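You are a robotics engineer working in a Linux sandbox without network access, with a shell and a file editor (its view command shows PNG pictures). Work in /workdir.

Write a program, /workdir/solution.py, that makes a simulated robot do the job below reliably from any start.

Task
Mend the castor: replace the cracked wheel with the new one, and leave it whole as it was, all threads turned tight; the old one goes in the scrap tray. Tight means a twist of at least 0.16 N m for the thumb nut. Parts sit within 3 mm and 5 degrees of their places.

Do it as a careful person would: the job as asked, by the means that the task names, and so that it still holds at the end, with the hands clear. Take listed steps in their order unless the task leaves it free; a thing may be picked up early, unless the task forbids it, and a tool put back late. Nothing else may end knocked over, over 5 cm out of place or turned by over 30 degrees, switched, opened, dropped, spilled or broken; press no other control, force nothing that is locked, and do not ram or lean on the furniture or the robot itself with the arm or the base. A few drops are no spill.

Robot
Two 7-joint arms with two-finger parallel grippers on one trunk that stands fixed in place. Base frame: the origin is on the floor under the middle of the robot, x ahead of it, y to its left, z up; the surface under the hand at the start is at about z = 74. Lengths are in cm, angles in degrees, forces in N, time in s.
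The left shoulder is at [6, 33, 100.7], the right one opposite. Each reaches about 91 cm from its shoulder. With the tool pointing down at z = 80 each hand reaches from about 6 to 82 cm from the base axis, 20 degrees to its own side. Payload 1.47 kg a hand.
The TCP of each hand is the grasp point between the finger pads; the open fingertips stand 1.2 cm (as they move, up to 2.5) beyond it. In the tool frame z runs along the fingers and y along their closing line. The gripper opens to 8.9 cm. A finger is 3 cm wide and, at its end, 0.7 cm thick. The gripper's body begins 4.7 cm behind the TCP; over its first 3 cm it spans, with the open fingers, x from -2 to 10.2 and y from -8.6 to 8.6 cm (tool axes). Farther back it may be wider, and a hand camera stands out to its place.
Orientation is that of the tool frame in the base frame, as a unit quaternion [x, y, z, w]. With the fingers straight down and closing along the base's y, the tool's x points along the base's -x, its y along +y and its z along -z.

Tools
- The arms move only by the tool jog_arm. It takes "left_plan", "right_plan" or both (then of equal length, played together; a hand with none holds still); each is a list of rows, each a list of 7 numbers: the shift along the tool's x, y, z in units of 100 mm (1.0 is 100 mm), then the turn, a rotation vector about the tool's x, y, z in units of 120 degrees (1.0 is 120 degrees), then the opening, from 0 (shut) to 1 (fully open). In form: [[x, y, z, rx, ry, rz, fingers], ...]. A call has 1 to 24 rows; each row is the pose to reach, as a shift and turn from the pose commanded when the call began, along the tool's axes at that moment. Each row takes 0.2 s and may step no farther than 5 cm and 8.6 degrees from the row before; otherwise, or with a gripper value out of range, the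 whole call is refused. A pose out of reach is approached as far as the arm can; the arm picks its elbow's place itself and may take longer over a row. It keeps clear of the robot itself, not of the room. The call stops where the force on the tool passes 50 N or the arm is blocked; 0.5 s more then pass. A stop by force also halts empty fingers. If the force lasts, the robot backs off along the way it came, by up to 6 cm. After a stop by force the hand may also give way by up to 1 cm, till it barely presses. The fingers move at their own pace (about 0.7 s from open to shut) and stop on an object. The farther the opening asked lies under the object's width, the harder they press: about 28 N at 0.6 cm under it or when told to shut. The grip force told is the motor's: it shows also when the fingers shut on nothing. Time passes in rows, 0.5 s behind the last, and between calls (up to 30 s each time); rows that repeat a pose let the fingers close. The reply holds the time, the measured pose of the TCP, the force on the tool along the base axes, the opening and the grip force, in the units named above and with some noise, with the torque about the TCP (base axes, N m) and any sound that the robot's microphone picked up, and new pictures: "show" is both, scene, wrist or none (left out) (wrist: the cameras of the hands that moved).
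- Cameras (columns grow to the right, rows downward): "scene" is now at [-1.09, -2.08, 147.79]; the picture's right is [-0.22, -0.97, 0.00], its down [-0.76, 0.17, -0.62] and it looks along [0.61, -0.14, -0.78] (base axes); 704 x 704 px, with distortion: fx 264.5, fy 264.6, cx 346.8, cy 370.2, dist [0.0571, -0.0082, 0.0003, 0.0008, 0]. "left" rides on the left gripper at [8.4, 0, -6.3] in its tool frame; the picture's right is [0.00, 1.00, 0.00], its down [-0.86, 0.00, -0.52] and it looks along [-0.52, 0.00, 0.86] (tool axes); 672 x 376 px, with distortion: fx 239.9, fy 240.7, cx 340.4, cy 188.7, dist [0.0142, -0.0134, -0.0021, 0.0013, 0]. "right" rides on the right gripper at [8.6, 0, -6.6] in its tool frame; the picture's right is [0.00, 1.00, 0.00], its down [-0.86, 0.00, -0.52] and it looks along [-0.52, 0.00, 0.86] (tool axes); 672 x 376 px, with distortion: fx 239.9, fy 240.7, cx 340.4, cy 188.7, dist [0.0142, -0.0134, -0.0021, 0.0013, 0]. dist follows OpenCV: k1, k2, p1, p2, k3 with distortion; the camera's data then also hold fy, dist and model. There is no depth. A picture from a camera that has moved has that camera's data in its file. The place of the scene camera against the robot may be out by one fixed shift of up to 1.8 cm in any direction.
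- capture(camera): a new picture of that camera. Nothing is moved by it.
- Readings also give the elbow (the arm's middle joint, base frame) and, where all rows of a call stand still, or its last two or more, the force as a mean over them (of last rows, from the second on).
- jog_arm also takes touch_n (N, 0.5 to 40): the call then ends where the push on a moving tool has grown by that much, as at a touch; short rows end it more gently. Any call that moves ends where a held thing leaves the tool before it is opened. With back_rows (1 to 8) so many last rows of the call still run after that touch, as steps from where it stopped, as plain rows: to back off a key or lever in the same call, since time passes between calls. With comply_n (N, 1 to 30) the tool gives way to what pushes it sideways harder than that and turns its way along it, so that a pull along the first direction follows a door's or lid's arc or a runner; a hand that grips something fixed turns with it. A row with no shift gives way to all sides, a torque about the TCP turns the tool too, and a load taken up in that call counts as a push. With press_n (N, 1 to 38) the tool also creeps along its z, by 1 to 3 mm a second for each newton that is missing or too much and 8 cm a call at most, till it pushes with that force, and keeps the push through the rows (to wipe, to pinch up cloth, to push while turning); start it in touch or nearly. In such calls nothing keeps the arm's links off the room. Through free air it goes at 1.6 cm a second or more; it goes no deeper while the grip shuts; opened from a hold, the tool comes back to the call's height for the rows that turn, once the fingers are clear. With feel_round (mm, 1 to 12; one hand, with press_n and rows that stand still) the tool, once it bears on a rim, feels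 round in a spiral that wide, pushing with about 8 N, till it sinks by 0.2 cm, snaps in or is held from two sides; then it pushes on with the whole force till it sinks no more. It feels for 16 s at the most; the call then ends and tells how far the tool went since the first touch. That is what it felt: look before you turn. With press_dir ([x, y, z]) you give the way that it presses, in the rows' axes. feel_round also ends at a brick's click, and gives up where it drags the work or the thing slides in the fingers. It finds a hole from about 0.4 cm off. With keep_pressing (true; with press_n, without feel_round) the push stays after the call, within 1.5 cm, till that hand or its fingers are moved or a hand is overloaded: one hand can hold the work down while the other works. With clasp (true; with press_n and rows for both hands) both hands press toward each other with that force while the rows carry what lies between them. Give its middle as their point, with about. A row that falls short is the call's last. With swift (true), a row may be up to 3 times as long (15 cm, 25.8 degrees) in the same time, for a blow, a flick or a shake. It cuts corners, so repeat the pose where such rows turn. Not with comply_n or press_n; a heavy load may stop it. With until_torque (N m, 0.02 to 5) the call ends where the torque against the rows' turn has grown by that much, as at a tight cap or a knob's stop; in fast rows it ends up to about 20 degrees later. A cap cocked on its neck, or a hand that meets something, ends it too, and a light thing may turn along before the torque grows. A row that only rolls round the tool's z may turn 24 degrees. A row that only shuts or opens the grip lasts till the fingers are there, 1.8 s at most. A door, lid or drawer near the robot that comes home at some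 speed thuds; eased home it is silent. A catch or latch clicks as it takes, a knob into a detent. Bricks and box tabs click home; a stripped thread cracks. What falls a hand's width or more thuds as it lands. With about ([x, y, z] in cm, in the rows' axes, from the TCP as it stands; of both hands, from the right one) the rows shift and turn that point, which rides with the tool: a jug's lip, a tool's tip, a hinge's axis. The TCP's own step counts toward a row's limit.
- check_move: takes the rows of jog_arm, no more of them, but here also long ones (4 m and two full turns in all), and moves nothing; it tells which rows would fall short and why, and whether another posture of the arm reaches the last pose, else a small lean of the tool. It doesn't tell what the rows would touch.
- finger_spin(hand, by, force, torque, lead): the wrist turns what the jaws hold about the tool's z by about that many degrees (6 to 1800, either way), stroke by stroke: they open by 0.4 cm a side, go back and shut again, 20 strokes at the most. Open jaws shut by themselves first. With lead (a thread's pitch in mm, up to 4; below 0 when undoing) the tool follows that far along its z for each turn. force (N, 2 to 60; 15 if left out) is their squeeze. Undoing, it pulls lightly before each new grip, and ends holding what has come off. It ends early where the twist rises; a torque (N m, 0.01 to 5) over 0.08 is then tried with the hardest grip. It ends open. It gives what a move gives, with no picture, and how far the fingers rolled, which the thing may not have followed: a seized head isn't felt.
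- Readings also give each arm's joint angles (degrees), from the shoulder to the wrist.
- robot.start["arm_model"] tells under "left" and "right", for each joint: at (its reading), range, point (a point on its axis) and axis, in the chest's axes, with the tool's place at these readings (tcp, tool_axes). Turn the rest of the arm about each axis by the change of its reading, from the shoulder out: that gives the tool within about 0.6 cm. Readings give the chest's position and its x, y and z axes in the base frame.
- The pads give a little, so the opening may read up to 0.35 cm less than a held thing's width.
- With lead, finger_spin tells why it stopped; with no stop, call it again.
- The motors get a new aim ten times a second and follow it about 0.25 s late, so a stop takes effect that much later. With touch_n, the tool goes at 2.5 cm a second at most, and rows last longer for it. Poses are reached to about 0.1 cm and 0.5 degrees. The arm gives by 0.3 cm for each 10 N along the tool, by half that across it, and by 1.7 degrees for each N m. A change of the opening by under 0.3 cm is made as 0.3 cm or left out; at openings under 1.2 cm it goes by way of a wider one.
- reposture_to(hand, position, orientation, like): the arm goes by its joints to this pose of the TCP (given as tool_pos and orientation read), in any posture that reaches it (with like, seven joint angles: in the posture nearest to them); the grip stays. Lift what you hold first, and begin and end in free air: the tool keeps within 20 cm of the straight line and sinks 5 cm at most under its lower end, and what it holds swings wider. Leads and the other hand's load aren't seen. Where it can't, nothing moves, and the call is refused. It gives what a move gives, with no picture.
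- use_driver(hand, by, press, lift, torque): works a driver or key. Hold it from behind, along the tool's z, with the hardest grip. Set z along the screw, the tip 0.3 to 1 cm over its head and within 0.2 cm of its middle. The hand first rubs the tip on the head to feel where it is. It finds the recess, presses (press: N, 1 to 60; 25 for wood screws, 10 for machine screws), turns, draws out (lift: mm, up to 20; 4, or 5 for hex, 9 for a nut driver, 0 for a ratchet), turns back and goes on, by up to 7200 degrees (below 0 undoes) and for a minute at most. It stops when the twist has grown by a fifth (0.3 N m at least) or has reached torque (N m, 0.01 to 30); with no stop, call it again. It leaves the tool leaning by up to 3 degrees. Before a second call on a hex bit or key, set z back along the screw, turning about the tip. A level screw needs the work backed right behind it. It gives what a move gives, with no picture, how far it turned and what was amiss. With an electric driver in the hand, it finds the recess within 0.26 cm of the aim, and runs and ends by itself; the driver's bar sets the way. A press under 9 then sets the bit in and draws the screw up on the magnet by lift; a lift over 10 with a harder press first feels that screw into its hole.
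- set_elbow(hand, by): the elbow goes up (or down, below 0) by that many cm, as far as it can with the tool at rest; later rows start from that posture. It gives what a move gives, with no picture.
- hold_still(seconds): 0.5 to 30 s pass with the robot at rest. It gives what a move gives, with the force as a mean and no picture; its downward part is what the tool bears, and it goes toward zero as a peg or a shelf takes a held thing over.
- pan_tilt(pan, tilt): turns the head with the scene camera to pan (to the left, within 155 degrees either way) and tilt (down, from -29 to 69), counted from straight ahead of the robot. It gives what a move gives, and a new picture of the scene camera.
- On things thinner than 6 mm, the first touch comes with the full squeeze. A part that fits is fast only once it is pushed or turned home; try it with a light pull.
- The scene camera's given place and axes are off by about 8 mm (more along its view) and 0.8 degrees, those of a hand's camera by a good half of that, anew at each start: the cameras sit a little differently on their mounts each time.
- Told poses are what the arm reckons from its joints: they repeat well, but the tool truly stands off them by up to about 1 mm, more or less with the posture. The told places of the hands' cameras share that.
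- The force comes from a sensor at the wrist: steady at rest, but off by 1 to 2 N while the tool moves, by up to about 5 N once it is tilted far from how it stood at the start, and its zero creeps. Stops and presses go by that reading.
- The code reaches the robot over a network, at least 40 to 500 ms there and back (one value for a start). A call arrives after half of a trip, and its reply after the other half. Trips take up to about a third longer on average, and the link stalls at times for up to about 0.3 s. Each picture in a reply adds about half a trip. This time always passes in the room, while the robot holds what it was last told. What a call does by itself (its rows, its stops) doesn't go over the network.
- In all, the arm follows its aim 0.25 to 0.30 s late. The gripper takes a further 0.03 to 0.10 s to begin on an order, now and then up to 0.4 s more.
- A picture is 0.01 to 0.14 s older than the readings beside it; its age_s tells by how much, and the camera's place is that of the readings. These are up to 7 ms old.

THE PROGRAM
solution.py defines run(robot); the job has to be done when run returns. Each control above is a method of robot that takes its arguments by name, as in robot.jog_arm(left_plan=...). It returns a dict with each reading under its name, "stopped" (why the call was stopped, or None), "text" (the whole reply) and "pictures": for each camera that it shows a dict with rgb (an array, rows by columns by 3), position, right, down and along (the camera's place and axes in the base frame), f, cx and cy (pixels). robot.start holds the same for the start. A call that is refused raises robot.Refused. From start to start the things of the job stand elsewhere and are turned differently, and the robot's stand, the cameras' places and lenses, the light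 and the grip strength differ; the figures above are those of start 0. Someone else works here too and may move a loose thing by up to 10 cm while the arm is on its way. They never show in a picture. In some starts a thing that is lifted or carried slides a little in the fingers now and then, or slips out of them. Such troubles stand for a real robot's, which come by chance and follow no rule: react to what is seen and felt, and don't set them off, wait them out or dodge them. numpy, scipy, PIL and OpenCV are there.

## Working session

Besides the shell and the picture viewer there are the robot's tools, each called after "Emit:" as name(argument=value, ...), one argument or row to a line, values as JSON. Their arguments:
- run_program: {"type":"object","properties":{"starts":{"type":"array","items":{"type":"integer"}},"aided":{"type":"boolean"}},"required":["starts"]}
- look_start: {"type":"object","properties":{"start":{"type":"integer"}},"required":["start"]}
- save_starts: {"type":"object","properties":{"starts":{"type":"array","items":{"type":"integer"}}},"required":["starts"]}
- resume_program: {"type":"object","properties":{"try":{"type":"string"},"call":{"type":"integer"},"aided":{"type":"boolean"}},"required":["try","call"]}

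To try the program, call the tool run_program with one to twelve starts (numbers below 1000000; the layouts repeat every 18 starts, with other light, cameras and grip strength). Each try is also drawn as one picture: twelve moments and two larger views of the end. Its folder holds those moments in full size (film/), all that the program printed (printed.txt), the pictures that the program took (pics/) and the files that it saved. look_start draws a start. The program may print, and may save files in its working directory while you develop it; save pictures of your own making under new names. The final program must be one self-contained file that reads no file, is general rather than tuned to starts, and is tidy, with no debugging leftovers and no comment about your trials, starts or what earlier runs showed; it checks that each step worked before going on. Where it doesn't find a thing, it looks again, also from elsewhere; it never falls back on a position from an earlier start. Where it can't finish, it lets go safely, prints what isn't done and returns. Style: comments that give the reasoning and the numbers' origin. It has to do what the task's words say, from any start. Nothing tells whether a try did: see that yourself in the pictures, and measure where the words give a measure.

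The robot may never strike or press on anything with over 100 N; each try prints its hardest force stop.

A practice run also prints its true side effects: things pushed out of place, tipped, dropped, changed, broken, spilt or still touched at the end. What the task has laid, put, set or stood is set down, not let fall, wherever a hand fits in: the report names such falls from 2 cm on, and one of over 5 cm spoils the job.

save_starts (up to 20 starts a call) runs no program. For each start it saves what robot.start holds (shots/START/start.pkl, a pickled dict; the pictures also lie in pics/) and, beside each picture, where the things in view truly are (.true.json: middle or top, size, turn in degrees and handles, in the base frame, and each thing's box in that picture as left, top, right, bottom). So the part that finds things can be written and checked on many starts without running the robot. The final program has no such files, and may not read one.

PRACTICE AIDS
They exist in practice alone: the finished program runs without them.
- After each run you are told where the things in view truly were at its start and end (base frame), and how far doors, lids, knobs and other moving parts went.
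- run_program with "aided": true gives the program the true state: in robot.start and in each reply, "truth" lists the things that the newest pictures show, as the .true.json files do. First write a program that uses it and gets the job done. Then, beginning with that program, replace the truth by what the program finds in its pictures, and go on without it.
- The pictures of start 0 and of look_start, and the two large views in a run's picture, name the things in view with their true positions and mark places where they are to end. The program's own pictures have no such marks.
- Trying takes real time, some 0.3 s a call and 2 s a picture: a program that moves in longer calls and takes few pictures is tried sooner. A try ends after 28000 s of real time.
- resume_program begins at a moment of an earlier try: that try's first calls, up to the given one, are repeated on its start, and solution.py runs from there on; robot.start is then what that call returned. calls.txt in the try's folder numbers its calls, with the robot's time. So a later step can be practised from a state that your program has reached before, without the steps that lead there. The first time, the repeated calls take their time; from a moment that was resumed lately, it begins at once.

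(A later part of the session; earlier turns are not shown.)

Emit:
run_program(
  starts=[80,81,82,83,84,85,86,87,90,92],
  aided=true,
)

```text
start 80: the program ran to its end; ended at 1800 s after 691 calls; force stops 0; side effects: none; picture: runs/029_start80/film.png
truly, at the start (base frame, cm): new wheel middle [66.7, 27.9, 75.9], turned 61.0 degrees; brass collar middle [61.0, 0.0, 83.1], turned -90.0 degrees; thumb nut middle [61.0, 0.0, 84.4], turned -90.0 degrees; axle cap middle [61.0, 0.0, 86.5], turned -90.0 degrees; cracked wheel middle [61.0, 0.0, 80.7], turned -90.0 degrees; scrap tray top [58.6, -36.0, 74.4], turned -61.0 degrees
truly, at the end (base frame, cm): new wheel middle [61.0, -0.1, 80.7], turned 35.0 degrees; brass collar middle [61.0, -0.1, 83.1], turned -85.0 degrees; thumb nut middle [61.0, 0.0, 84.4], turned -14.0 degrees; axle cap middle [61.0, 0.0, 86.5], turned 47.0 degrees; cracked wheel middle [58.6, -36.0, 76.3], turned -153.0 degrees; scrap tray top [58.6, -36.0, 74.4], turned -61.0 degrees; scrap tray middle [58.6, -36.0, 75.5], turned -61.0 degrees; lid middle [93.0, -56.0, 89.3], turned -105.0 degrees
drops [('thumb nut', 1, 1.4), ('thumb nut', -1, 0.6), ('cap', -1, 7.0)]
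Done: the castor is mended and the cracked wheel is in the tray.
snags: 5 ['55 t=305.0 SNAG in put_down: the thumb nut has left the fingers', "160 t=526.6 SNAG in find: the thumb nut must have fallen through the wheel's spokes", '209 t=640.8 SNAG in reach_for: the fingers met something on their way to the thumb nut', '375 t=990.8 SNAG in thread_on: the thumb nut has left the fingers'] cpu 47 elbow (119.0, 313) tilts [0, 0, 0, 0, 0]

start 81: the program ran to its end; ended at 1545 s after 611 calls; force stops 0; side effects: none; picture: runs/029_start81/film.png
truly, at the start (base frame, cm): new wheel middle [61.1, 28.6, 75.9], turned 81.0 degrees; brass collar middle [61.0, 0.0, 83.1], turned -90.0 degrees; thumb nut middle [61.0, 0.0, 84.4], turned -90.0 degrees; axle cap middle [61.0, 0.0, 86.5], turned -90.0 degrees; cracked wheel middle [61.0, 0.0, 80.7], turned -90.0 degrees; scrap tray top [51.9, -28.2, 74.4], turned -112.0 degrees; scrap tray middle [51.9, -28.2, 75.5], turned -112.0 degrees
truly, at the end (base frame, cm): new wheel middle [61.0, 0.0, 80.7], turned 42.0 degrees; brass collar middle [61.0, 0.0, 83.1], turned 175.0 degrees; thumb nut middle [61.0, 0.0, 84.4], turned 99.0 degrees; axle cap middle [61.0, 0.0, 86.5], turned -165.0 degrees; cracked wheel middle [51.9, -28.1, 76.3], turned -144.0 degrees; scrap tray top [51.9, -28.2, 74.4], turned -112.0 degrees; scrap tray middle [51.9, -28.2, 75.5], turned -112.0 degrees; lid middle [93.0, -56.0, 89.3], turned -105.0 degrees
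drops [('cap', 1, 9.9), ('collar', 1, 0.4), ('new wheel', -1, 5.7)]
Done: the castor is mended and the cracked wheel is in the tray.
snags: 3 ['36 t=81.0 SNAG in put_down: the cap has left the fingers', '79 t=343.9 SNAG in put_down: the collar has left the fingers', '187 t=552.8 SNAG in thread_on: the new wheel has left the fingers'] cpu 56 elbow (118.69, 95) tilts [0, 0, 0, 0, 0]

start 82: the program ran to its end; ended at 1022 s after 359 calls; force stops 0; side effects: none; picture: runs/029_start82/film.png
truly, at the start (base frame, cm): new wheel middle [65.4, 24.7, 75.9], turned 81.0 degrees; brass collar middle [61.0, 0.0, 83.1], turned -90.0 degrees; thumb nut middle [61.0, 0.0, 84.4], turned -90.0 degrees; axle cap middle [61.0, 0.0, 86.5], turned -90.0 degrees; cracked wheel middle [61.0, 0.0, 80.7], turned -90.0 degrees; scrap tray top [54.0, -33.4, 74.4], turned -77.0 degrees; scrap tray middle [54.0, -33.4, 75.5], turned -77.0 degrees
truly, at the end (base frame, cm): new wheel middle [61.0, -0.1, 80.7], turned 59.0 degrees; brass collar middle [61.0, 0.0, 83.1], turned 22.0 degrees; thumb nut middle [61.0, 0.0, 84.4], turned 104.0 degrees; axle cap middle [61.0, 0.0, 86.5], turned -87.0 degrees; cracked wheel middle [54.1, -33.3, 76.3], turned -151.0 degrees; scrap tray top [54.0, -33.4, 74.4], turned -77.0 degrees; scrap tray middle [54.0, -33.4, 75.5], turned -77.0 degrees; lid middle [93.0, -56.0, 89.3], turned -105.0 degrees
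drops [('collar', 1, 1.3), ('cap', 1, 5.7), ('thumb nut', 1, 4.1)]
Done: the castor is mended and the cracked wheel is in the tray.
snags: 3 ['37 t=80.5 SNAG in put_down: the cap has left the fingers', '79 t=336.0 SNAG in put_down: the thumb nut has left the fingers', '99 t=376.2 SNAG in put_down: the collar has left the fingers'] cpu 30 elbow (119.1, 210) tilts [0, 180, 0, 0, 0]

start 83: the program ran to its end; ended at 1235 s after 488 calls; force stops 0; side effects: none; picture: runs/029_start83/film.png
truly, at the start (base frame, cm): new wheel middle [66.2, 28.2, 75.9], turned 14.0 degrees; brass collar middle [71.0, 10.0, 83.1], turned -90.0 degrees; thumb nut middle [71.0, 10.0, 84.4], turned -90.0 degrees; axle cap middle [71.0, 10.0, 86.5], turned -90.0 degrees; cracked wheel middle [71.0, 10.0, 80.7], turned -90.0 degrees; scrap tray top [59.5, -24.1, 74.4], turned -78.0 degrees; scrap tray middle [59.5, -24.1, 75.5], turned -78.0 degrees
truly, at the end (base frame, cm): new wheel middle [71.0, 10.0, 80.7], turned -14.0 degrees; brass collar middle [71.0, 10.0, 83.1], turned -90.0 degrees; thumb nut middle [71.0, 10.0, 84.4], turned -87.0 degrees; axle cap middle [71.0, 10.0, 86.6], turned -89.0 degrees; cracked wheel middle [59.5, -24.0, 76.3], turned -164.0 degrees; scrap tray top [59.5, -24.1, 74.4], turned -78.0 degrees; scrap tray middle [59.5, -24.1, 75.5], turned -78.0 degrees
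drops [('thumb nut', -1, 4.8), ('new wheel', -1, 6.7), ('cracked wheel', 1, 2.0)]
Done: the castor is mended and the cracked wheel is in the tray.
snags: 6 ['88 t=357.4 SNAG in put_down: the cracked wheel has left the fingers', '116 t=413.9 SNAG in pick: the cracked wheel has left the fingers', '147 t=473.8 SNAG in pick: the cracked wheel has left the fingers', '181 t=537.3 SNAG in pick: the cracked wheel has left the fingers'] cpu 40 elbow (105.5, 371) tilts [0, 0, 0, 0, 0]

start 84: the program ran to its end; ended at 1862 s after 616 calls; force stops 0; side effects: none; picture: runs/029_start84/film.png
truly, at the start (base frame, cm): new wheel middle [62.4, 27.4, 75.9], turned 179.0 degrees; brass collar middle [66.0, 5.0, 83.1], turned -90.0 degrees; thumb nut middle [66.0, 5.0, 84.4], turned -90.0 degrees; axle cap middle [66.0, 5.0, 86.5], turned -90.0 degrees; cracked wheel middle [66.0, 5.0, 80.7], turned -90.0 degrees; scrap tray top [53.0, -23.7, 74.4], turned -60.0 degrees; scrap tray middle [53.0, -23.7, 75.5], turned -60.0 degrees
truly, at the end (base frame, cm): new wheel middle [66.0, 5.0, 80.7], turned 147.0 degrees; brass collar middle [66.0, 5.0, 83.1], turned -89.0 degrees; thumb nut middle [66.0, 5.0, 84.4], turned 171.0 degrees; axle cap middle [66.0, 5.0, 86.5], turned -130.0 degrees; cracked wheel middle [53.0, -23.6, 76.3], turned -136.0 degrees; scrap tray top [53.0, -23.7, 74.4], turned -60.0 degrees; scrap tray middle [53.0, -23.7, 75.5], turned -60.0 degrees
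drops [('thumb nut', -1, 1.7), ('cap', -1, 3.5), ('new wheel', -1, 8.1)]
Done: the castor is mended and the cracked wheel is in the tray.
snags: 3 ['148 t=485.6 SNAG in thread_on: the new wheel has left the fingers', '244 t=666.6 SNAG in thread_on: the thumb nut has left the fingers', '344 t=1011.5 SNAG in thread_on: the cap has left the fingers'] cpu 44 elbow (114.01, 430) tilts [0, 0, 0, 0, 0]

start 85: the program ran to its end; ended at 1602 s after 642 calls; force stops 0; side effects: none; picture: runs/029_start85/film.png
truly, at the start (base frame, cm): new wheel middle [51.9, 25.5, 75.9], turned -15.0 degrees; brass collar middle [61.0, 10.0, 83.1], turned -90.0 degrees; thumb nut middle [61.0, 10.0, 84.4], turned -90.0 degrees; axle cap middle [61.0, 10.0, 86.5], turned -90.0 degrees; cracked wheel middle [61.0, 10.0, 80.7], turned -90.0 degrees; scrap tray top [57.3, -19.5, 74.4], turned -84.0 degrees; scrap tray middle [57.3, -19.5, 75.5], turned -84.0 degrees
truly, at the end (base frame, cm): new wheel middle [61.0, 10.0, 80.7], turned -77.0 degrees; brass collar middle [61.0, 10.0, 83.1], turned -89.0 degrees; thumb nut middle [61.0, 10.0, 84.4], turned -119.0 degrees; axle cap middle [61.0, 10.0, 86.5], turned -90.0 degrees; cracked wheel middle [57.2, -19.4, 76.3], turned -143.0 degrees; scrap tray top [57.3, -19.5, 74.4], turned -84.0 degrees; lid middle [93.0, -46.0, 89.3], turned -105.0 degrees; scrap tray middle [57.3, -19.5, 75.5], turned -84.0 degrees
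drops [('new wheel', -1, 2.4), ('thumb nut', 1, 5.1), ('thumb nut', -1, 5.8)]
Done: the castor is mended and the cracked wheel is in the tray.
snags: 6 ['55 t=299.3 SNAG in put_down: the thumb nut has left the fingers', '187 t=571.6 SNAG in thread_on: the new wheel has left the fingers', '225 t=651.0 SNAG in pick: the new wheel has left the fingers', '266 t=728.6 SNAG in pick: the new wheel has left the fingers'] cpu 44 elbow (96.01, 124) tilts [0, 0, 0, 0, 0]

start 86: the program ran to its end; ended at 1112 s after 391 calls; force stops 0; side effects: none; picture: runs/029_start86/film.png
truly, at the start (base frame, cm): new wheel middle [55.4, 27.7, 75.9], turned 167.0 degrees; brass collar middle [61.0, 5.0, 83.1], turned -90.0 degrees; thumb nut middle [61.0, 5.0, 84.4], turned -90.0 degrees; axle cap middle [61.0, 5.0, 86.5], turned -90.0 degrees; cracked wheel middle [61.0, 5.0, 80.7], turned -90.0 degrees; scrap tray top [53.7, -29.1, 74.4], turned -72.0 degrees; scrap tray middle [53.7, -29.1, 75.5], turned -72.0 degrees
truly, at the end (base frame, cm): new wheel middle [61.0, 5.0, 80.7], turned 146.0 degrees; brass collar middle [61.0, 5.0, 83.1], turned -152.0 degrees; thumb nut middle [61.0, 5.0, 84.4], turned 87.0 degrees; axle cap middle [61.0, 5.0, 86.5], turned -93.0 degrees; cracked wheel middle [53.7, -29.0, 76.3], turned -132.0 degrees; scrap tray top [53.7, -29.1, 74.4], turned -72.0 degrees; scrap tray middle [53.7, -29.1, 75.5], turned -72.0 degrees; lid middle [93.0, -51.0, 89.3], turned -105.0 degrees
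drops [('cracked wheel', 1, 9.6), ('collar', -1, 0.8), ('cap', -1, 9.5)]
Done: the castor is mended and the cracked wheel is in the tray.
snags: 4 ['90 t=377.4 SNAG in put_down: the cracked wheel has left the fingers', '188 t=565.8 SNAG in thread_on: the collar has left the fingers', '215 t=623.5 SNAG in reach_for: the fingers met something on their way to the collar', '332 t=1007.4 SNAG in thread_on: the cap has left the fingers'] cpu 32 elbow (110.6, 239) tilts [0, 180, 0, 0, 0]

start 87: the program ran to its end; ended at 578 s after 185 calls; force stops 0; side effects: none; picture: runs/029_start87/film.png
truly, at the start (base frame, cm): new wheel middle [51.4, 25.0, 75.9], turned -89.0 degrees; brass collar middle [71.0, 10.0, 83.1], turned -90.0 degrees; thumb nut middle [71.0, 10.0, 84.4], turned -90.0 degrees; axle cap middle [71.0, 10.0, 86.5], turned -90.0 degrees; cracked wheel middle [71.0, 10.0, 80.7], turned -90.0 degrees; scrap tray top [69.5, -23.5, 74.4], turned -119.0 degrees
truly, at the end (base frame, cm): axle spacer middle [71.0, 10.0, 78.2], turned -90.0 degrees; new wheel middle [51.4, 25.0, 75.9], turned -89.0 degrees; brass collar middle [44.6, 13.4, 74.5], turned -98.0 degrees; thumb nut middle [52.0, 12.0, 74.7], turned 81.0 degrees; axle cap middle [65.2, 8.4, 74.9], turned -128.0 degrees; cracked wheel middle [68.4, 8.4, 82.0], turned -88.0 degrees; scrap tray top [69.5, -23.5, 74.4], turned -119.0 degrees; scrap tray middle [69.5, -23.5, 75.5], turned -119.0 degrees
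drops [('cap', -1, 10.8), ('cap', 1, 6.6), ('cracked wheel', 1, 5.8)]
Not done (the cracked wheel is nowhere to be seen): the cracked wheel isn't laid in the tray; the new wheel isn't fitted; the collar isn't fitted; the thumb nut isn't fitted; the cap isn't fitted
snags: 3 ['35 t=79.8 SNAG in put_down: the cap has left the fingers', '88 t=376.2 SNAG in put_down: the cracked wheel has left the fingers', '181 t=571.2 SNAG in find: the cracked wheel is nowhere to be seen'] cpu 12 elbow (112.81, 125) tilts [0, 0, 0, 180, 45]

start 90: the program ran to its end; ended at 546 s after 176 calls; force stops 0; side effects: none; picture: runs/029_start90/film.png
truly, at the start (base frame, cm): new wheel middle [47.6, 14.4, 75.9], turned -88.0 degrees; brass collar middle [66.0, -5.0, 83.1], turned -90.0 degrees; thumb nut middle [66.0, -5.0, 84.4], turned -90.0 degrees; axle cap middle [66.0, -5.0, 86.5], turned -90.0 degrees; cracked wheel middle [66.0, -5.0, 80.7], turned -90.0 degrees; scrap tray top [65.8, -37.2, 74.4], turned -71.0 degrees; scrap tray middle [65.8, -37.2, 75.5], turned -71.0 degrees
truly, at the end (base frame, cm): axle spacer middle [66.0, -5.0, 78.2], turned -90.0 degrees; new wheel middle [47.6, 14.4, 75.9], turned -88.0 degrees; brass collar middle [54.5, -19.9, 75.3], turned -107.0 degrees; thumb nut middle [49.0, -16.9, 74.7], turned -92.0 degrees; axle cap middle [55.5, -5.4, 74.9], turned -108.0 degrees; cracked wheel middle [67.6, -7.5, 83.1], turned -79.0 degrees; scrap tray top [65.8, -37.2, 74.4], turned -71.0 degrees; scrap tray middle [65.8, -37.2, 75.5], turned -71.0 degrees
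drops [('cracked wheel', 1, 1.8), ('cap', 1, 2.5), ('collar', 1, 8.5)]
Not done (the cracked wheel is nowhere to be seen): the cracked wheel isn't laid in the tray; the new wheel isn't fitted; the collar isn't fitted; the thumb nut isn't fitted; the cap isn't fitted
snags: 4 ['37 t=82.2 SNAG in put_down: the cap has left the fingers', '75 t=340.1 SNAG in put_down: the collar has left the fingers', '100 t=390.6 SNAG in put_down: the cracked wheel has left the fingers', '172 t=539.3 SNAG in find: the cracked wheel is nowhere to be seen'] cpu 12 elbow (114.28, 26) tilts [0, 90, 0, 180, 33]

start 92: the program ran to its end; ended at 1605 s after 687 calls; force stops 0; side effects: none; picture: runs/029_start92/film.png
truly, at the start (base frame, cm): new wheel middle [62.3, 24.0, 75.9], turned -29.0 degrees; brass collar middle [61.0, -10.0, 83.1], turned -90.0 degrees; thumb nut middle [61.0, -10.0, 84.4], turned -90.0 degrees; axle cap middle [61.0, -10.0, 86.5], turned -90.0 degrees; cracked wheel middle [61.0, -10.0, 80.7], turned -90.0 degrees; scrap tray top [50.3, -43.8, 74.4], turned -85.0 degrees; scrap tray middle [50.3, -43.8, 75.5], turned -85.0 degrees
truly, at the end (base frame, cm): axle spacer middle [61.0, -10.0, 78.2], turned -90.0 degrees; new wheel middle [61.0, -10.1, 80.7], turned -83.0 degrees; brass collar middle [61.0, -10.0, 83.1], turned 57.0 degrees; thumb nut middle [61.0, -10.0, 84.4], turned -81.0 degrees; axle cap middle [61.0, -10.0, 86.5], turned 10.0 degrees; cracked wheel middle [50.3, -43.8, 76.3], turned -130.0 degrees; scrap tray top [50.3, -43.8, 74.4], turned -85.0 degrees; scrap tray middle [50.3, -43.8, 75.5], turned -85.0 degrees
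drops [('cap', -1, 7.8), ('collar', 1, 3.9), ('collar', -1, 4.4)]
Done: the castor is mended and the cracked wheel is in the tray.
snags: 9 ['69 t=321.2 SNAG in put_down: the collar has left the fingers', "183 t=518.8 SNAG in find: the collar must have fallen through the wheel's spokes", '228 t=603.9 SNAG in reach_for: the fingers met something on their way to the collar', '249 t=650.5 SNAG in reach_for: the fingers met something on their way to the collar'] cpu 54 elbow (114.3, 27) tilts [0, 0, 0, 0, 0]
```

```bash
cd /workdir; ls; ls runs | tail -5; wc -l dev/p1_vision.py dev/p2_hand.py dev/p3_job.py; cat dev/build.sh
```

```text
__pycache__
dev
dev_018
dev_024
dev_028
lay.py
pics
runs
shots
solution.py
start0
029_start85
029_start86
029_start87
029_start90
029_start92
  462 dev/p1_vision.py
  218 dev/p2_hand.py
  777 dev/p3_job.py
 1457 total
cd /workdir
cat dev/p1_vision.py dev/p2_hand.py dev/p3_job.py > dev/final.py
if [ "$1" = final ]; then cp dev/final.py solution.py; else cat dev/final.py dev/harness.py $2 > solution.py; fi
python3 -m py_compile solution.py && echo built $(wc -l < dev/final.py)
```

```bash
cd /workdir; cat dev/p1_vision.py
```

```text
"""Mend the castor: strip the axle, scrap the cracked wheel, and build it up again.

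From the bottom up the axle carries a spacer (which stays), the wheel, a brass
collar, a blue thumb nut and a red push-on cap, as the leaflet shows.  Every part
is found by fitting its outline to the pictures of the hand cameras, which are
first calibrated on the work itself.  Lengths are in cm, angles in degrees.
"""
from contextlib import suppress
from dataclasses import dataclass
from itertools import product

import cv2
import numpy as np
from scipy.ndimage import gaussian_filter1d, map_coordinates
from scipy.optimize import least_squares
from scipy.spatial.transform import Rotation

UP = np.array([0.0, 0.0, 1.0])
TABLE = 74.0  # The task's rough figure; a touch on the cap replaces it.


class Snag(Exception):
    """A step didn't work out; the state is looked at afresh and the step redone."""


class Lost(Exception):
    """A part can't be found anywhere, so the job can't be finished."""


def unit(v):
    return np.asarray(v, float) / np.linalg.norm(v)


def turn(axis, degrees):
    return Rotation.from_rotvec(unit(axis) * degrees, degrees=True)


def heading(v):
    return np.degrees(np.arctan2(v[1], v[0]))


def apart(a, b):
    """The distance of two points seen from above."""
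    return float(np.hypot(a[0] - b[0], a[1] - b[1]))


def at_height(point, z):
    return np.array([point[0], point[1], z], float)


@dataclass
class Pose:
    """A thing's middle and its rotation; the thing's own z is its axis."""
    at: np.ndarray
    rot: Rotation = Rotation.identity()

    @property
    def axis(self):
        return self.rot.apply(UP)

    @property
    def tilt(self):
        return float(np.degrees(np.arccos(np.clip(self.axis[2], -1, 1))))

    def place(self, points):
        return points @ self.rot.as_matrix().T + self.at


# ---------------------------------------------------------------------- pictures

class View:
    """A picture, balanced so that the table is neutral grey, and its camera."""

    def __init__(self, picture, origin=None, mount=np.zeros(6)):
        rgb = picture["rgb"].astype(np.float32)
        few = rgb[::4, ::4].reshape(-1, 3)
        high = few.max(1)
        # Most pixels that are nearly grey, and neither black nor burnt out, are the table's.
        grey = few[(few.min(1) > 0.7 * high) & (high > 50) & (high < 240)]
        self.rgb = rgb * (120 / np.median(grey, axis=0)) if len(grey) else rgb
        self.origin = np.array(picture["position"] if origin is None else origin, float)
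        self.told_axes = Rotation.from_matrix(
            np.column_stack([picture["right"], picture["down"], picture["along"]]))
        self.focal = np.array([picture["f"], picture.get("fy", picture["f"])])
        self.middle = np.array([picture["cx"], picture["cy"]])
        self.dist = np.array(picture.get("dist", np.zeros(5)), float)
        self.set_mount(mount)

    def set_mount(self, mount):
        """mount: the lens's offset from the origin, then its twist, in camera axes."""
        self.at = self.origin + self.told_axes.apply(mount[:3])
        self.axes = (self.told_axes * Rotation.from_rotvec(mount[3:], degrees=True)).as_matrix()

    def project(self, points):
        local = (points - self.at) @ self.axes
        depth = np.maximum(local[..., 2], 1e-3)
        x, y = local[..., 0] / depth, local[..., 1] / depth
        k1, k2, p1, p2, k3 = self.dist
        r2 = np.minimum(x * x + y * y, 4.0)  # The lens model folds back beyond the corners.
        gain = 1 + r2 * (k1 + r2 * (k2 + r2 * k3))
        u = x * gain + 2 * p1 * x * y + p2 * (r2 + 2 * x * x)
        v = y * gain + 2 * p2 * x * y + p1 * (r2 + 2 * y * y)
        return np.stack([u, v], -1) * self.focal + self.middle

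    def ray(self, pixel):
        seen = (np.array(pixel, float) - self.middle) / self.focal
        x, y = cv2.undistortPoints(seen.reshape(1, 1, 2), np.eye(3), self.dist)[0, 0]
        return self.axes @ unit([x, y, 1.0])

    def colours(self, pixels):
        """The colours at these pixels; NaN outside the picture."""
        where = [pixels[..., 1], pixels[..., 0]]
        return np.stack([map_coordinates(self.rgb[..., c], where, order=1, cval=np.nan)
                         for c in range(3)], -1)

    def plan(self, grid, z):
        """The picture as seen from straight above, for things at height z."""
        return self.colours(self.project(grid.points(z)))


class Grid:
    """A rectangle of the table top, in square cells."""

    def __init__(self, low, high, cell):
        self.cell = cell
        self.x, self.y = np.meshgrid(np.arange(low[0], high[0], cell),
                                     np.arange(low[1], high[1], cell), indexing="ij")

    def points(self, z):
        return np.dstack([self.x, self.y, np.full_like(self.x, z)])

    def away(self, point):
        return np.hypot(self.x - point[0], self.y - point[1])

    def best(self, score, z):
        cell = np.unravel_index(np.argmax(score), score.shape)
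        return np.array([self.x[cell], self.y[cell], z]), float(score[cell])


def tint(strong, weak, ratio):
    """How far one channel outweighs another; from 1 on a pixel has the colour.  Each ratio
    lies between the thing's own and that of its surroundings.  Ratios hold in the
    fingers' shadow too, and the added 8 keeps the grain of black out."""
    return np.log((strong + 8) / (weak + 8)) / np.log(ratio)


def red(c):
    return tint(c[..., 0], np.maximum(c[..., 2], 2 * c[..., 1] - c[..., 2]), 1.5)


def blue(c):
    return tint(c[..., 2], c[..., 0], 1.45)


def brass(c):
    return tint(c[..., 1], c[..., 2], 1.9)  # Brass has 2.3 or more, the wooden base 1.6.


def wood(c):
    return np.minimum(tint(c[..., 0], c[..., 2], 2.0), tint(c[..., 1], c[..., 2], 1.4))


def bare(c):
    """The table top, in light or in soft shadow."""
    low, high = c.min(-1), c.max(-1)
    return (low > 0.85 * high) & (low > 65) & (high < 175)


# ------------------------------------------------------------------------ shapes

def circle(radius, z, count=40):
    angle = np.arange(count) * 2 * np.pi / count
    return np.column_stack([radius * np.cos(angle), radius * np.sin(angle), np.full(count, z)])


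def find_edges(view, pixels, normals, width, suits):
    """Search up to width px along each normal for the sharpest change of colour
    that suits(colour 2 px inside, colour 2 px outside).  Gives places and hits."""
    along = np.arange(-width - 2.5, width + 2.6, 0.5)
    line = view.colours(pixels[:, None] + normals[:, None] * along[:, None])
    line = gaussian_filter1d(line, 1.0, axis=1, mode="nearest")
    change = np.linalg.norm(line[:, 5:-3] - line[:, 3:-5], axis=2)
    before, here, after = change[:, :-2], change[:, 1:-1], change[:, 2:]
    peak = (here >= before) & (here >= after) & (here > 4)  # Less than 4 levels is grain.
    score = np.where(peak & suits(line[:, 1:-9], line[:, 9:-1]), here, 0)
    best = np.arange(len(pixels)), score.argmax(1)
    # The top of the parabola through the peak gives a tenth of a pixel.
    bend = np.minimum(before[best] - 2 * here[best] + after[best], -1e-6)
    shift = along[5:-5][best[1]] + 0.25 * (before[best] - after[best]) / bend
    return pixels + normals * shift[:, None], score[best] > 0


class Solid:
    """A convex thing of one colour, known by its outline."""

    def __init__(self, corners, hue):
        self.corners, self.hue = np.vstack(corners), hue

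    def marks(self, view, pose, width):
        """Points of the outline (own axes), where they show, normals, and hits."""
        pixels = view.project(pose.place(self.corners))
        hull = cv2.convexHull(pixels.astype(np.float32), returnPoints=False)[:, 0]
        start, end = hull, np.roll(hull, -1)
        sides = pixels[end] - pixels[start]
        lengths = np.maximum(np.linalg.norm(sides, axis=1), 1e-9)
        run = np.cumsum(lengths)
        count = int(np.clip(run[-1] / 2, 24, 160))
        way = (np.arange(count) + 0.5) * run[-1] / count
        side = np.searchsorted(run, way)
        rest = ((run[side] - way) / lengths[side])[:, None]
        points = self.corners[start[side]] * rest + self.corners[end[side]] * (1 - rest)
        normals = sides[side][:, ::-1] * [1, -1] / lengths[side][:, None]
        seen, hit = find_edges(view, view.project(pose.place(points)), normals, width, self.edge)
        return points, seen, normals, hit

    def edge(self, inner, outer):
        """Outside, the colour is gone; or it is black, into which the colour bleeds."""
        black = outer.max(-1) < np.minimum(40, 0.45 * inner.max(-1))
        within = self.hue(inner)
        return (within > 0.7) & (black | (self.hue(outer) < np.minimum(1, within - 0.4)))


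class Pinched(Solid):
    """A small part between the pads.  Its flanks blend with their reflection there and
    are left out.  It lies in shadow, which sets the red cap off from the red tray."""

    def marks(self, view, pose, width):
        marks = super().marks(view, pose, width)
        return [column[np.abs(marks[2][:, 0]) < 0.7] for column in marks]

    def edge(self, inner, outer):
        before_tray = (self.hue is red) & (red(inner) > 1) & (outer[..., 0] > 1.6 * inner[..., 0])
        return super().edge(inner, outer) | before_tray


class Wheel:
    """A wheel, known by the circle where tyre and black rim meet, and by the steel
    bearing in its black hub.  The figures are from calibrated close-ups."""
    RIM, BEARING, TOP = 6.03, 1.33, 1.88

    def __init__(self, bearing=True):
        self.circles = [(circle(self.RIM, self.TOP, 120), self.tyre_edge)]
        if bearing:
            self.circles.append((circle(self.BEARING, self.TOP, 40), self.bearing_edge))

    @staticmethod
    def tyre_edge(inner, outer):
        """Black inside; outside white or tan, but neither the nut's blue nor the tray's red."""
        return ((outer[..., 0] > 1.8 * inner[..., 0] + 10) & (inner.max(-1) < 85)
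                & (outer[..., 0] > 0.9 * outer[..., 2]) & (outer[..., 1] > 0.7 * outer[..., 0]))

    @staticmethod
    def bearing_edge(inner, outer):
        return inner.min(-1) > 1.3 * outer.max(-1) + 3

    def marks(self, view, pose, width):
        found = []
        for points, suits in self.circles:
            pixels = view.project(pose.place(points))
            ahead = np.roll(pixels, -1, 0) - np.roll(pixels, 1, 0)
            normals = ahead[:, ::-1] * [1, -1] / (np.linalg.norm(ahead, axis=1)[:, None] + 1e-9)
            normals *= np.sign(((pixels - pixels.mean(0)) * normals).sum())
            seen, hit = find_edges(view, pixels, normals, width, suits)
            found.append((points, seen, normals, hit))
        return [np.concatenate(column) for column in zip(*found)]


def fit(views, model, start, spread, widths=(10, 5, 2.5, 2)):
    """Adjust the numbers x, from start, till the shapes that model(x) lists as
    (shape, pose) lie on their edges in all views.  spread tells how far off each
    number may be at the start.  Gives x and the share of the outlines that agree
    to about a pixel."""
    start = np.array(start, float)

    def misses(x, marks):
        poses = [pose for _, pose in model(x)]
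        return np.concatenate([
            ((view.project(poses[k].place(points[hit])) - seen[hit]) * normals[hit]).sum(1)
            for view, k, (points, seen, normals, hit) in marks])

    def costs(x, marks, scale):
        """Stray edges count for little (Cauchy's loss); what was known counts in full."""
        miss = misses(x, marks) / scale
        return np.append(np.sign(miss) * scale * np.sqrt(np.log1p(miss ** 2)), (x - start) / spread)

    x = start
    for width in widths:
        marks = [(view, k, shape.marks(view, pose, width))
                 for k, (shape, pose) in enumerate(model(x)) for view in views]
        x = least_squares(costs, x, args=(marks, max(0.5, width / 4)), max_nfev=15).x
    total = sum(len(mark[0]) for _, _, mark in marks)
    return x, float(np.exp(-0.5 * misses(x, marks) ** 2).sum() / total)


def fit_pose(views, shape, guess, shift, lean, widths=(10, 5, 2.5, 2)):
    """Fit one thing near a guess; shift (x, y, z) and lean tell what is uncertain."""
    def pose(x):
        return Pose(guess.at + x[:3], guess.rot * Rotation.from_rotvec([*x[3:], 0], degrees=True))

    x, share = fit(views, lambda x: [(shape, pose(x))], np.zeros(5), [*shift, lean, lean], widths)
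    return pose(x), share


@dataclass(eq=False)
class Part:
    """One of the castor's loose parts."""
    name: str
    shape: object
    width: float   # Where the fingers take it.
    half: float    # Half its height.
    seat: float    # Its middle over the table when it is fitted.
    radius: float  # Its size on the table.
    tips: float    # The fingertips' place along its axis, from its middle.

    @property
    def held_shape(self):
        return Pinched(self.shape.corners, self.shape.hue) if isinstance(self.shape, Solid) else self.shape

    @property
    def lies(self):
        """The ways in which a small part may come to rest."""
        yaws = range(0, 360 if self is CAP else 180, 45)
        sides = [turn(UP, yaw) * turn([0, 1, 0], 90) for yaw in yaws]
        return [Rotation.identity(), *sides] + [turn([0, 1, 0], 180)] * (self is CAP)


# Sizes are measured in close-ups and by touch.  Small parts are taken with the tips
# 1.5 mm over their underside; wheels by the hub, 1.5 mm over the spokes.
CAP = Part("cap", Solid([circle(1.04, -0.9), circle(1.04, 0.57), circle(0.84, 0.75),
                         circle(0.42, 0.88)], red), 2.07, 0.9, 12.5, 1.05, -0.75)
NUT = Part("thumb nut", Solid([circle(1.84, -0.67), circle(1.84, 0.67)], blue),
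           3.6, 0.7, 10.4, 1.85, -0.55)
COLLAR = Part("collar", Solid([circle(1.4, -0.55), circle(1.4, 0.55)], brass),
              2.8, 0.55, 9.15, 1.4, -0.4)
OLD = Part("cracked wheel", Wheel(), 3.6, 1.9, 6.7, 8.0, 0.8)
NEW = Part("new wheel", Wheel(), 3.6, 1.9, 6.7, 8.0, 0.8)
COVERED_WHEEL = Wheel(bearing=False)
AXLE_TOP = 12.6  # Over the table.
PITCH = 1.5      # mm; the nut rises by this much for each turn.


def slab(half, first, last, z):
    """Points all over a level rectangle."""
    return np.array(list(product(np.linspace(first, last, 16), np.linspace(-half, half, 7), [z])))


# The castor's stand, with x from the axle along the fork: its wooden board, and all tops.
BOARD = slab(4.1, -4.1, 16.7, 1.8)
STAND = np.vstack([BOARD, slab(1.8, -1.8, 10, 3.6), slab(2.2, 10, 15.2, 6.3),
                   *(circle(0.5, z, 4) for z in np.linspace(4.6, AXLE_TOP, 9))])


def rounded_square(half, z, corner=1.2):
    arc = circle(corner, z, 16)
    arc[:, :2] += np.sign(arc[:, :2].round(6)) * (half - corner)
    return arc


TRAY_HALF, TRAY_RIM, TRAY_FLOOR = 10.25, 3.0, 0.4
TRAY = Solid([rounded_square(TRAY_HALF, TRAY_RIM), rounded_square(TRAY_HALF - 0.3, 0.0)], red)


# ------------------------------------------------------------ rough search for things

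def ring_score(view, grid, z, part):
    """How well a ring of this wheel's tyre round a dark rim, topped at z, fits each cell."""
    plan = np.nan_to_num(view.plan(grid, z)).astype(np.float32)
    light = np.log(plan[..., 0] + 20)
    warmth = (plan[..., 0] - plan[..., 2]) / (plan[..., 0] + 20)

    def round_about(layer, radius):
        return np.array([cv2.warpAffine(layer, np.array([[1, 0, -y], [0, 1, -x]]), layer.shape[::-1],
                                        borderMode=cv2.BORDER_REPLICATE)
                         for x, y, _ in circle(radius / grid.cell, 0, 16)])

    # The lower quartile round the ring forgives a finger in the way, but not a mere arc.
    contrast = np.quantile(round_about(light, 6.6) - round_about(light, 5.4), 0.25, axis=0)
    tan = np.median(round_about(warmth, 6.7), axis=0) > 0.15  # The old tyre; the new is white.
    return np.where(tan == (part is OLD), contrast, 0)


def spot_wheel(view, grid, tops, part):
    """The middle of a wheel whose top is at about one of these heights, or None."""
    at, score = max((grid.best(ring_score(view, grid, top, part), top - part.half) for top in tops),
                    key=lambda pair: pair[1])
    # A tyre is nearly twice as light as its rim, which scores 0.6; half of that will do.
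    return at if score > 0.3 else None


def spot_stand(views, foot):
    """The stand's turn about the axle's foot that puts the rim of its board on most wood
    and least bare table."""
    rim = BOARD[abs(BOARD[:, 1]) > 2.5] * [1, 0.85, 1]

    def votes(pose):
        colours = np.vstack([view.colours(view.project(pose.place(rim))) for view in views])
        return np.sum(wood(colours) > 1) - np.sum(bare(colours))

    return max((Pose(foot, turn(UP, yaw)) for yaw in range(0, 360, 2)), key=votes)


def spot_tray(view, grid, table):
    """The square of the tray's size that covers most red and least bare table."""
    plan = view.plan(grid, table + TRAY_RIM)
    votes = (red(plan) > 1).astype(np.float32) - bare(plan)
    size = int(3 * TRAY_HALF / grid.cell) | 1
    found = []
    for yaw in range(0, 90, 6):
        corners = turn(UP, yaw).apply(rounded_square(TRAY_HALF, 0))[:, 1::-1] / grid.cell + size // 2
        mask = np.zeros((size, size), np.float32)
        cv2.fillConvexPoly(mask, corners.round().astype(np.int32), 1)
        score = cv2.filter2D(votes, -1, mask / mask.sum(), borderType=cv2.BORDER_CONSTANT)
        middle, share = grid.best(score, table)
        found.append((Pose(middle, turn(UP, yaw)), share))
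    return max(found, key=lambda pair: pair[1])


def fit_tray(views, guess, widths):
    """The tray stands flat, so only its place and turn are fitted."""
    def pose(x):
        return Pose(guess.at + [x[0], x[1], 0], turn(UP, x[2]) * guess.rot)

    x, share = fit(views, lambda x: [(TRAY, pose(x))], np.zeros(3), [3, 3, 10], widths)
    return pose(x), share


def shows_bore(view, at):
    """Whether the cap that stands there is upside down: its bore is under half as bright."""
    points = at + CAP.half * UP + np.vstack([np.zeros(3), circle(0.75, 0, 8)])
    light = view.colours(view.project(points))[:, 0]
    return light[0] < 0.7 * np.median(light[1:])


def spot_blobs(view, part):
    """Patches of a small part's colour, each as a ray and the distance at which the
    part would look that large."""
    mask = (part.shape.hue(view.rgb) > 1).astype(np.uint8)
    mask = cv2.morphologyEx(mask, cv2.MORPH_OPEN, np.ones((2, 2)))
    area = 2.2 * part.radius * (part.radius + part.half)  # Its outline, seen aslant.
    blobs = []
    for contour in cv2.findContours(mask, cv2.RETR_EXTERNAL, cv2.CHAIN_APPROX_NONE)[0]:
        hull = cv2.convexHull(contour)
        moments = cv2.moments(hull)
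        if moments["m00"] >= 4:
            ray = view.ray(np.array([moments["m10"], moments["m01"]]) / moments["m00"] - 0.5)
            pixels = moments["m00"] + cv2.arcLength(hull, True) / 2
            slant = ray @ view.axes[:, 2]
            blobs.append((ray, view.focal[0] * np.sqrt(area / (pixels * slant ** 3))))
    return blobs


def cross_blobs(views, part):
    """The points where such rays of two views meet, at about the right distance."""
    a, b = views
    points = []
    for (ray_a, size_a), (ray_b, size_b) in product(spot_blobs(a, part), spot_blobs(b, part)):
        ranges = np.linalg.lstsq(np.column_stack([ray_a, -ray_b]), b.at - a.at, rcond=None)[0]
        ends = np.array([a.at + ranges[0] * ray_a, b.at + ranges[1] * ray_b])
        # A half-hidden patch has its middle off by some mm and looks too far away.
        if np.linalg.norm(ends[0] - ends[1]) < 0.8 and all(abs(ranges / [size_a, size_b] - 1) < 0.45):
            points.append(ends.mean(0))
    return points
```

```bash
cd /workdir; cat dev/p2_hand.py
```

```text
# -------------------------------------------------------------------------- hands

FULL_OPEN = 8.88
DOWN = Rotation.from_quat([0, 1, 0, 0])
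ROLL = 90.0          # The usual turn of the hand against its arm; the wrist stops at 5 and 355.
LEANS = (-60, 30)    # Beyond these the wrist, or the camera's side, would meet the table.
REACH = (28, 69)     # From the shoulder, seen from above, with the fingers straight down.
FAR = 66             # From here on the arm is nearly stretched.


def tip_length(opening):
    """How far the fingertips stand beyond the TCP, as felt on the table."""
    return float(np.interp(opening, [2.1, 3.6, 5.0, 7.0, 8.9], [2.5, 2.45, 2.3, 1.88, 1.2]))


def between(a, b, share):
    """The pose that share of the way from a to b."""
    return Pose(a.at + share * (b.at - a.at),
                a.rot * Rotation.from_rotvec(share * (a.rot.inv() * b.rot).as_rotvec()))


def hold_of(tool, pose):
    """How a part sits between the pads: its middle's x and z in tool axes, and its
    swing, which is the lean that the tool needs for the part to be upright."""
    back = tool.rot.inv()
    (x, _, z), axis = back.apply(pose.at - tool.at), back.apply(pose.axis)
    by_its_ends = abs(axis[1]) > 0.7
    return np.array([x, z, 90 if by_its_ends else np.degrees(np.arctan2(-axis[0], -axis[2]))])


def leftover(hold):
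    """How far from upright a part so held stays when the tool leans all it can."""
    return abs(hold[2] - np.clip(hold[2], *LEANS))


def held_pose(tool, hold):
    """The reverse of hold_of."""
    return Pose(tool.place(np.array([hold[0], 0, hold[1]])), tool.rot * turn([0, 1, 0], hold[2] + 180))


class Hand:
    """One arm with its gripper and camera, moved to poses in the base frame."""

    def __init__(self, robot, name):
        start = robot.start
        self.robot, self.name = robot, name
        self.side = 1 if name == "left" else -1
        self.shoulder = np.add(start["chest position"], start["arm_model"][name]["point"][0])
        self.part = self.hold = None  # What it holds, and how.
        self.read(start)
        self.aim, self.opening = self.pose, self.width
        view = View(self.pictures[name])
        self.mount = np.append(view.told_axes.inv().apply(view.at - self.pose.at), np.zeros(3))

    def read(self, reply):
        self.pose = Pose(np.array(reply[self.name + "_tool_pos"], float),
                         Rotation.from_quat(reply[self.name + "_orientation"]))
        self.force = np.array(reply[self.name + "_contact_force"], float)
        self.width = reply[self.name + "_gripper_width"]
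        self.joints = reply[self.name + "_joint angles"]
        self.text, self.pictures = reply["text"], reply.get("pictures")

    def look(self):
        """A picture at rest.  The camera is placed from the TCP, as its told place has
        an offset of its own."""
        self.jog([self.aim], show="wrist")
        return View(self.pictures[self.name], self.pose.at, self.mount)

    @property
    def carried(self):
        return held_pose(self.pose, self.hold)

    @property
    def overhang(self):
        """How far the held part reaches below its middle, when as upright as can be."""
        tilt = np.radians(leftover(self.hold))
        return self.part.half * abs(np.cos(tilt)) + self.part.radius * np.sin(tilt)

    @property
    def has_lost(self):
        """The pads give by 0.35 cm at most, so fingers shut well beyond that are empty."""
        return self.part is not None and self.width < self.part.width - 0.6

    @property
    def twisted(self):
        """A far lean can bend the wrist through straight, and then it runs into its stops."""
        return self.joints[5] < 0 or abs(self.joints[4]) > 120

    def bearing(self, point):
        return heading(point - self.shoulder)

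    def facing(self, point, roll=ROLL, lean=0.0):
        """Fingers down at this point, turned by roll against the arm (at 0 the camera is
        on the shoulder's side), and leaning so as to lower the camera's side."""
        return turn(UP, self.bearing(point) + self.side * roll) * turn([0, -1, 0], lean) * DOWN

    def roll(self, pose):
        return self.side * (heading(pose.rot.apply([0, 1, 0])) - 90 - self.bearing(pose.at)) % 360

    def reaches(self, pose):
        """From arm_model: the wrist's middle is 24.7 behind the TCP and 7.6 nearer the
        shoulder.  The arm is stretched when that is 64.3 from the shoulder, and folded at 20."""
        arm = pose.at - 24.7 * pose.axis - self.shoulder
        outward = unit(arm - (arm @ pose.axis) * pose.axis)
        return 20 < np.linalg.norm(arm - 7.6 * outward) < 64.0

    def within_reach(self, point):
        """The nearest point that the arm reaches with the fingers straight down."""
        middle = at_height(self.shoulder, point[2])
        return middle + unit(point - middle) * np.clip(apart(point, middle), *REACH)

    def jog(self, poses, **how):
        """Run through these poses in one call.  Tells whether it was stopped."""
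        first, last, back = self.aim, poses[-1], self.aim.rot.inv()
        rows = [[*back.apply(pose.at - first.at) / 10, *(back * pose.rot).as_rotvec(degrees=True) / 120,
                 min(1.0, self.opening / FULL_OPEN)] for pose in poses]
        reply = self.robot.jog_arm(**{self.name + "_plan": np.array(rows).tolist()}, **how)
        self.read(reply)
        # Rows count from the commanded pose, which no reading tells, so it is tracked here.
        way = last.at - first.at
        if "on the row's line" in self.text and way @ way > 1e-6:
            self.aim = between(first, last, (self.pose.at - first.at) @ way / (way @ way))
        elif reply["stopped"] or "out of reach" in self.text:
            self.aim = self.pose
        elif np.linalg.norm(self.force) < 3:
            # Unloaded, the tool hunts by 0.5 mm round its aim: trust each reading a little.
            self.aim = between(last, self.pose, 0.3 if np.linalg.norm(last.at - self.pose.at) < 0.3 else 1)
        else:
            self.aim = last
        if self.has_lost:
            raise Snag(f"the {self.part.name} has left the fingers")
        return bool(reply["stopped"])

    def follow(self, poses, **how):
        """Twenty rows of 8 degrees keep a call under half a turn, and within its limits."""
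        return any(self.jog(piece, **how) for piece in np.array_split(poses, -(-len(poses) // 20)))

    def move(self, point, rot=None, via=(), speed=20.0, rest=1, **how):
        """Go to a pose in straight lines, at speed cm/s.  Tells whether the move was stopped."""
        goal = Pose(np.array(point, float), self.aim.rot if rot is None else rot)
        poses = []
        for first, last in zip([self.aim, *via], [*via, goal]):
            angle = np.degrees((first.rot.inv() * last.rot).magnitude())
            count = int(np.ceil(max(np.linalg.norm(last.at - first.at) / (0.2 * speed), angle / 8, 1)))
            poses += [between(first, last, k / count) for k in range(1, count + 1)]
        return self.follow(poses + [goal] * rest, **how)

    def go(self, point, rot=None, **how):
        """A move through free air, which has to arrive.  Falling short puts the aim right,
        so that is worth a second try."""
        for _ in range(2):
            if self.move(point, rot, **how):
                break
            if np.linalg.norm(self.pose.at - point) < 0.6:
                return
        raise Snag(f"the {self.name} hand didn't get to {np.round(point)}")

    def roll_to(self, roll):
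        """Turn on the spot, by the way that doesn't cross the wrist's stop."""
        wound = self.joints[6] + 180
        angle = roll - wound - ((self.roll(self.aim) - wound + 180) % 360 - 180)
        steps = np.linspace(0, self.side * angle, int(abs(angle) / 8) + 2)[1:]
        self.follow([Pose(self.aim.at, turn(UP, step) * self.aim.rot) for step in steps])

    def touch(self, shift, newtons=3.0, speed=1.0):
        """Move by shift, ending at a touch; tells whether there was one.  A stop comes
        0.25 s late, which at 1 cm/s adds 6 N."""
        return self.move(self.aim.at + shift, speed=speed, touch_n=newtons)

    def press(self, newtons, **how):
        """Push straight down with this force for a second, then take the push off.
        Out at the castor the arm gives by 0.75 cm for each 10 N."""
        rot = self.aim.rot
        self.jog([self.aim] * 5, press_n=newtons, press_dir=rot.inv().apply(-UP).tolist(), **how)
        self.aim = Pose(self.pose.at - 0.075 * self.force[2] * UP, rot)
        self.move(self.pose.at)

    def open(self, opening):
        self.part, self.opening = None, opening
        self.jog([self.aim] * 2)

    def grip(self, part, pose):
        """Shut the fingers on a part; its width tells whether it is there."""
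        self.opening = 0.0
        self.jog([self.aim] * 3)
        if abs(self.width - part.width) > 0.35:
            raise Snag(f"the fingers shut to {self.width} cm, not on the {part.name}")
        self.part, self.hold = part, hold_of(self.pose, pose)

    def spin(self, degrees, **how):
        """Turn the nut with the wrist, following its thread."""
        self.read(self.robot.finger_spin(hand=self.name, by=degrees, force=20,
                                         lead=PITCH if degrees > 0 else -PITCH, **how))
        self.aim, self.opening = self.pose, self.width

    def check_hold(self, fresh=False):
        """See how the part sits in the fingers, and tell whether it shows there.  One camera
        is a poor judge of depth, so the likely change is tried first: in a fresh grip the
        part is off to the side if at all, and a carried one slides with its weight."""
        view, shape = self.look(), self.part.held_shape
        down = self.pose.rot.inv().apply(-UP)
        changes = np.array([[down[0], down[2], 0], [down[2], -down[0], 0], [0, 0, 1]])

        def refit(spread):
            x, share = fit([view], lambda x: [(shape, held_pose(self.pose, self.hold + x @ changes))],
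                           np.zeros(3), spread, (16, 8, 4, 2))
            return self.hold + x @ changes, share

        hold, share = refit([0.01, 0.5, 0.5] if fresh else [0.5, 0.01, 0.5])
        if share < 0.7:  # A poor match: it may have swung round between the pads.
            other, better = refit([0.5, 0.5, 8])
            if better > max(0.6, share + 0.15):
                hold, share = other, better
        if share > 0.4:
            self.hold = hold
        return share > 0.4
```

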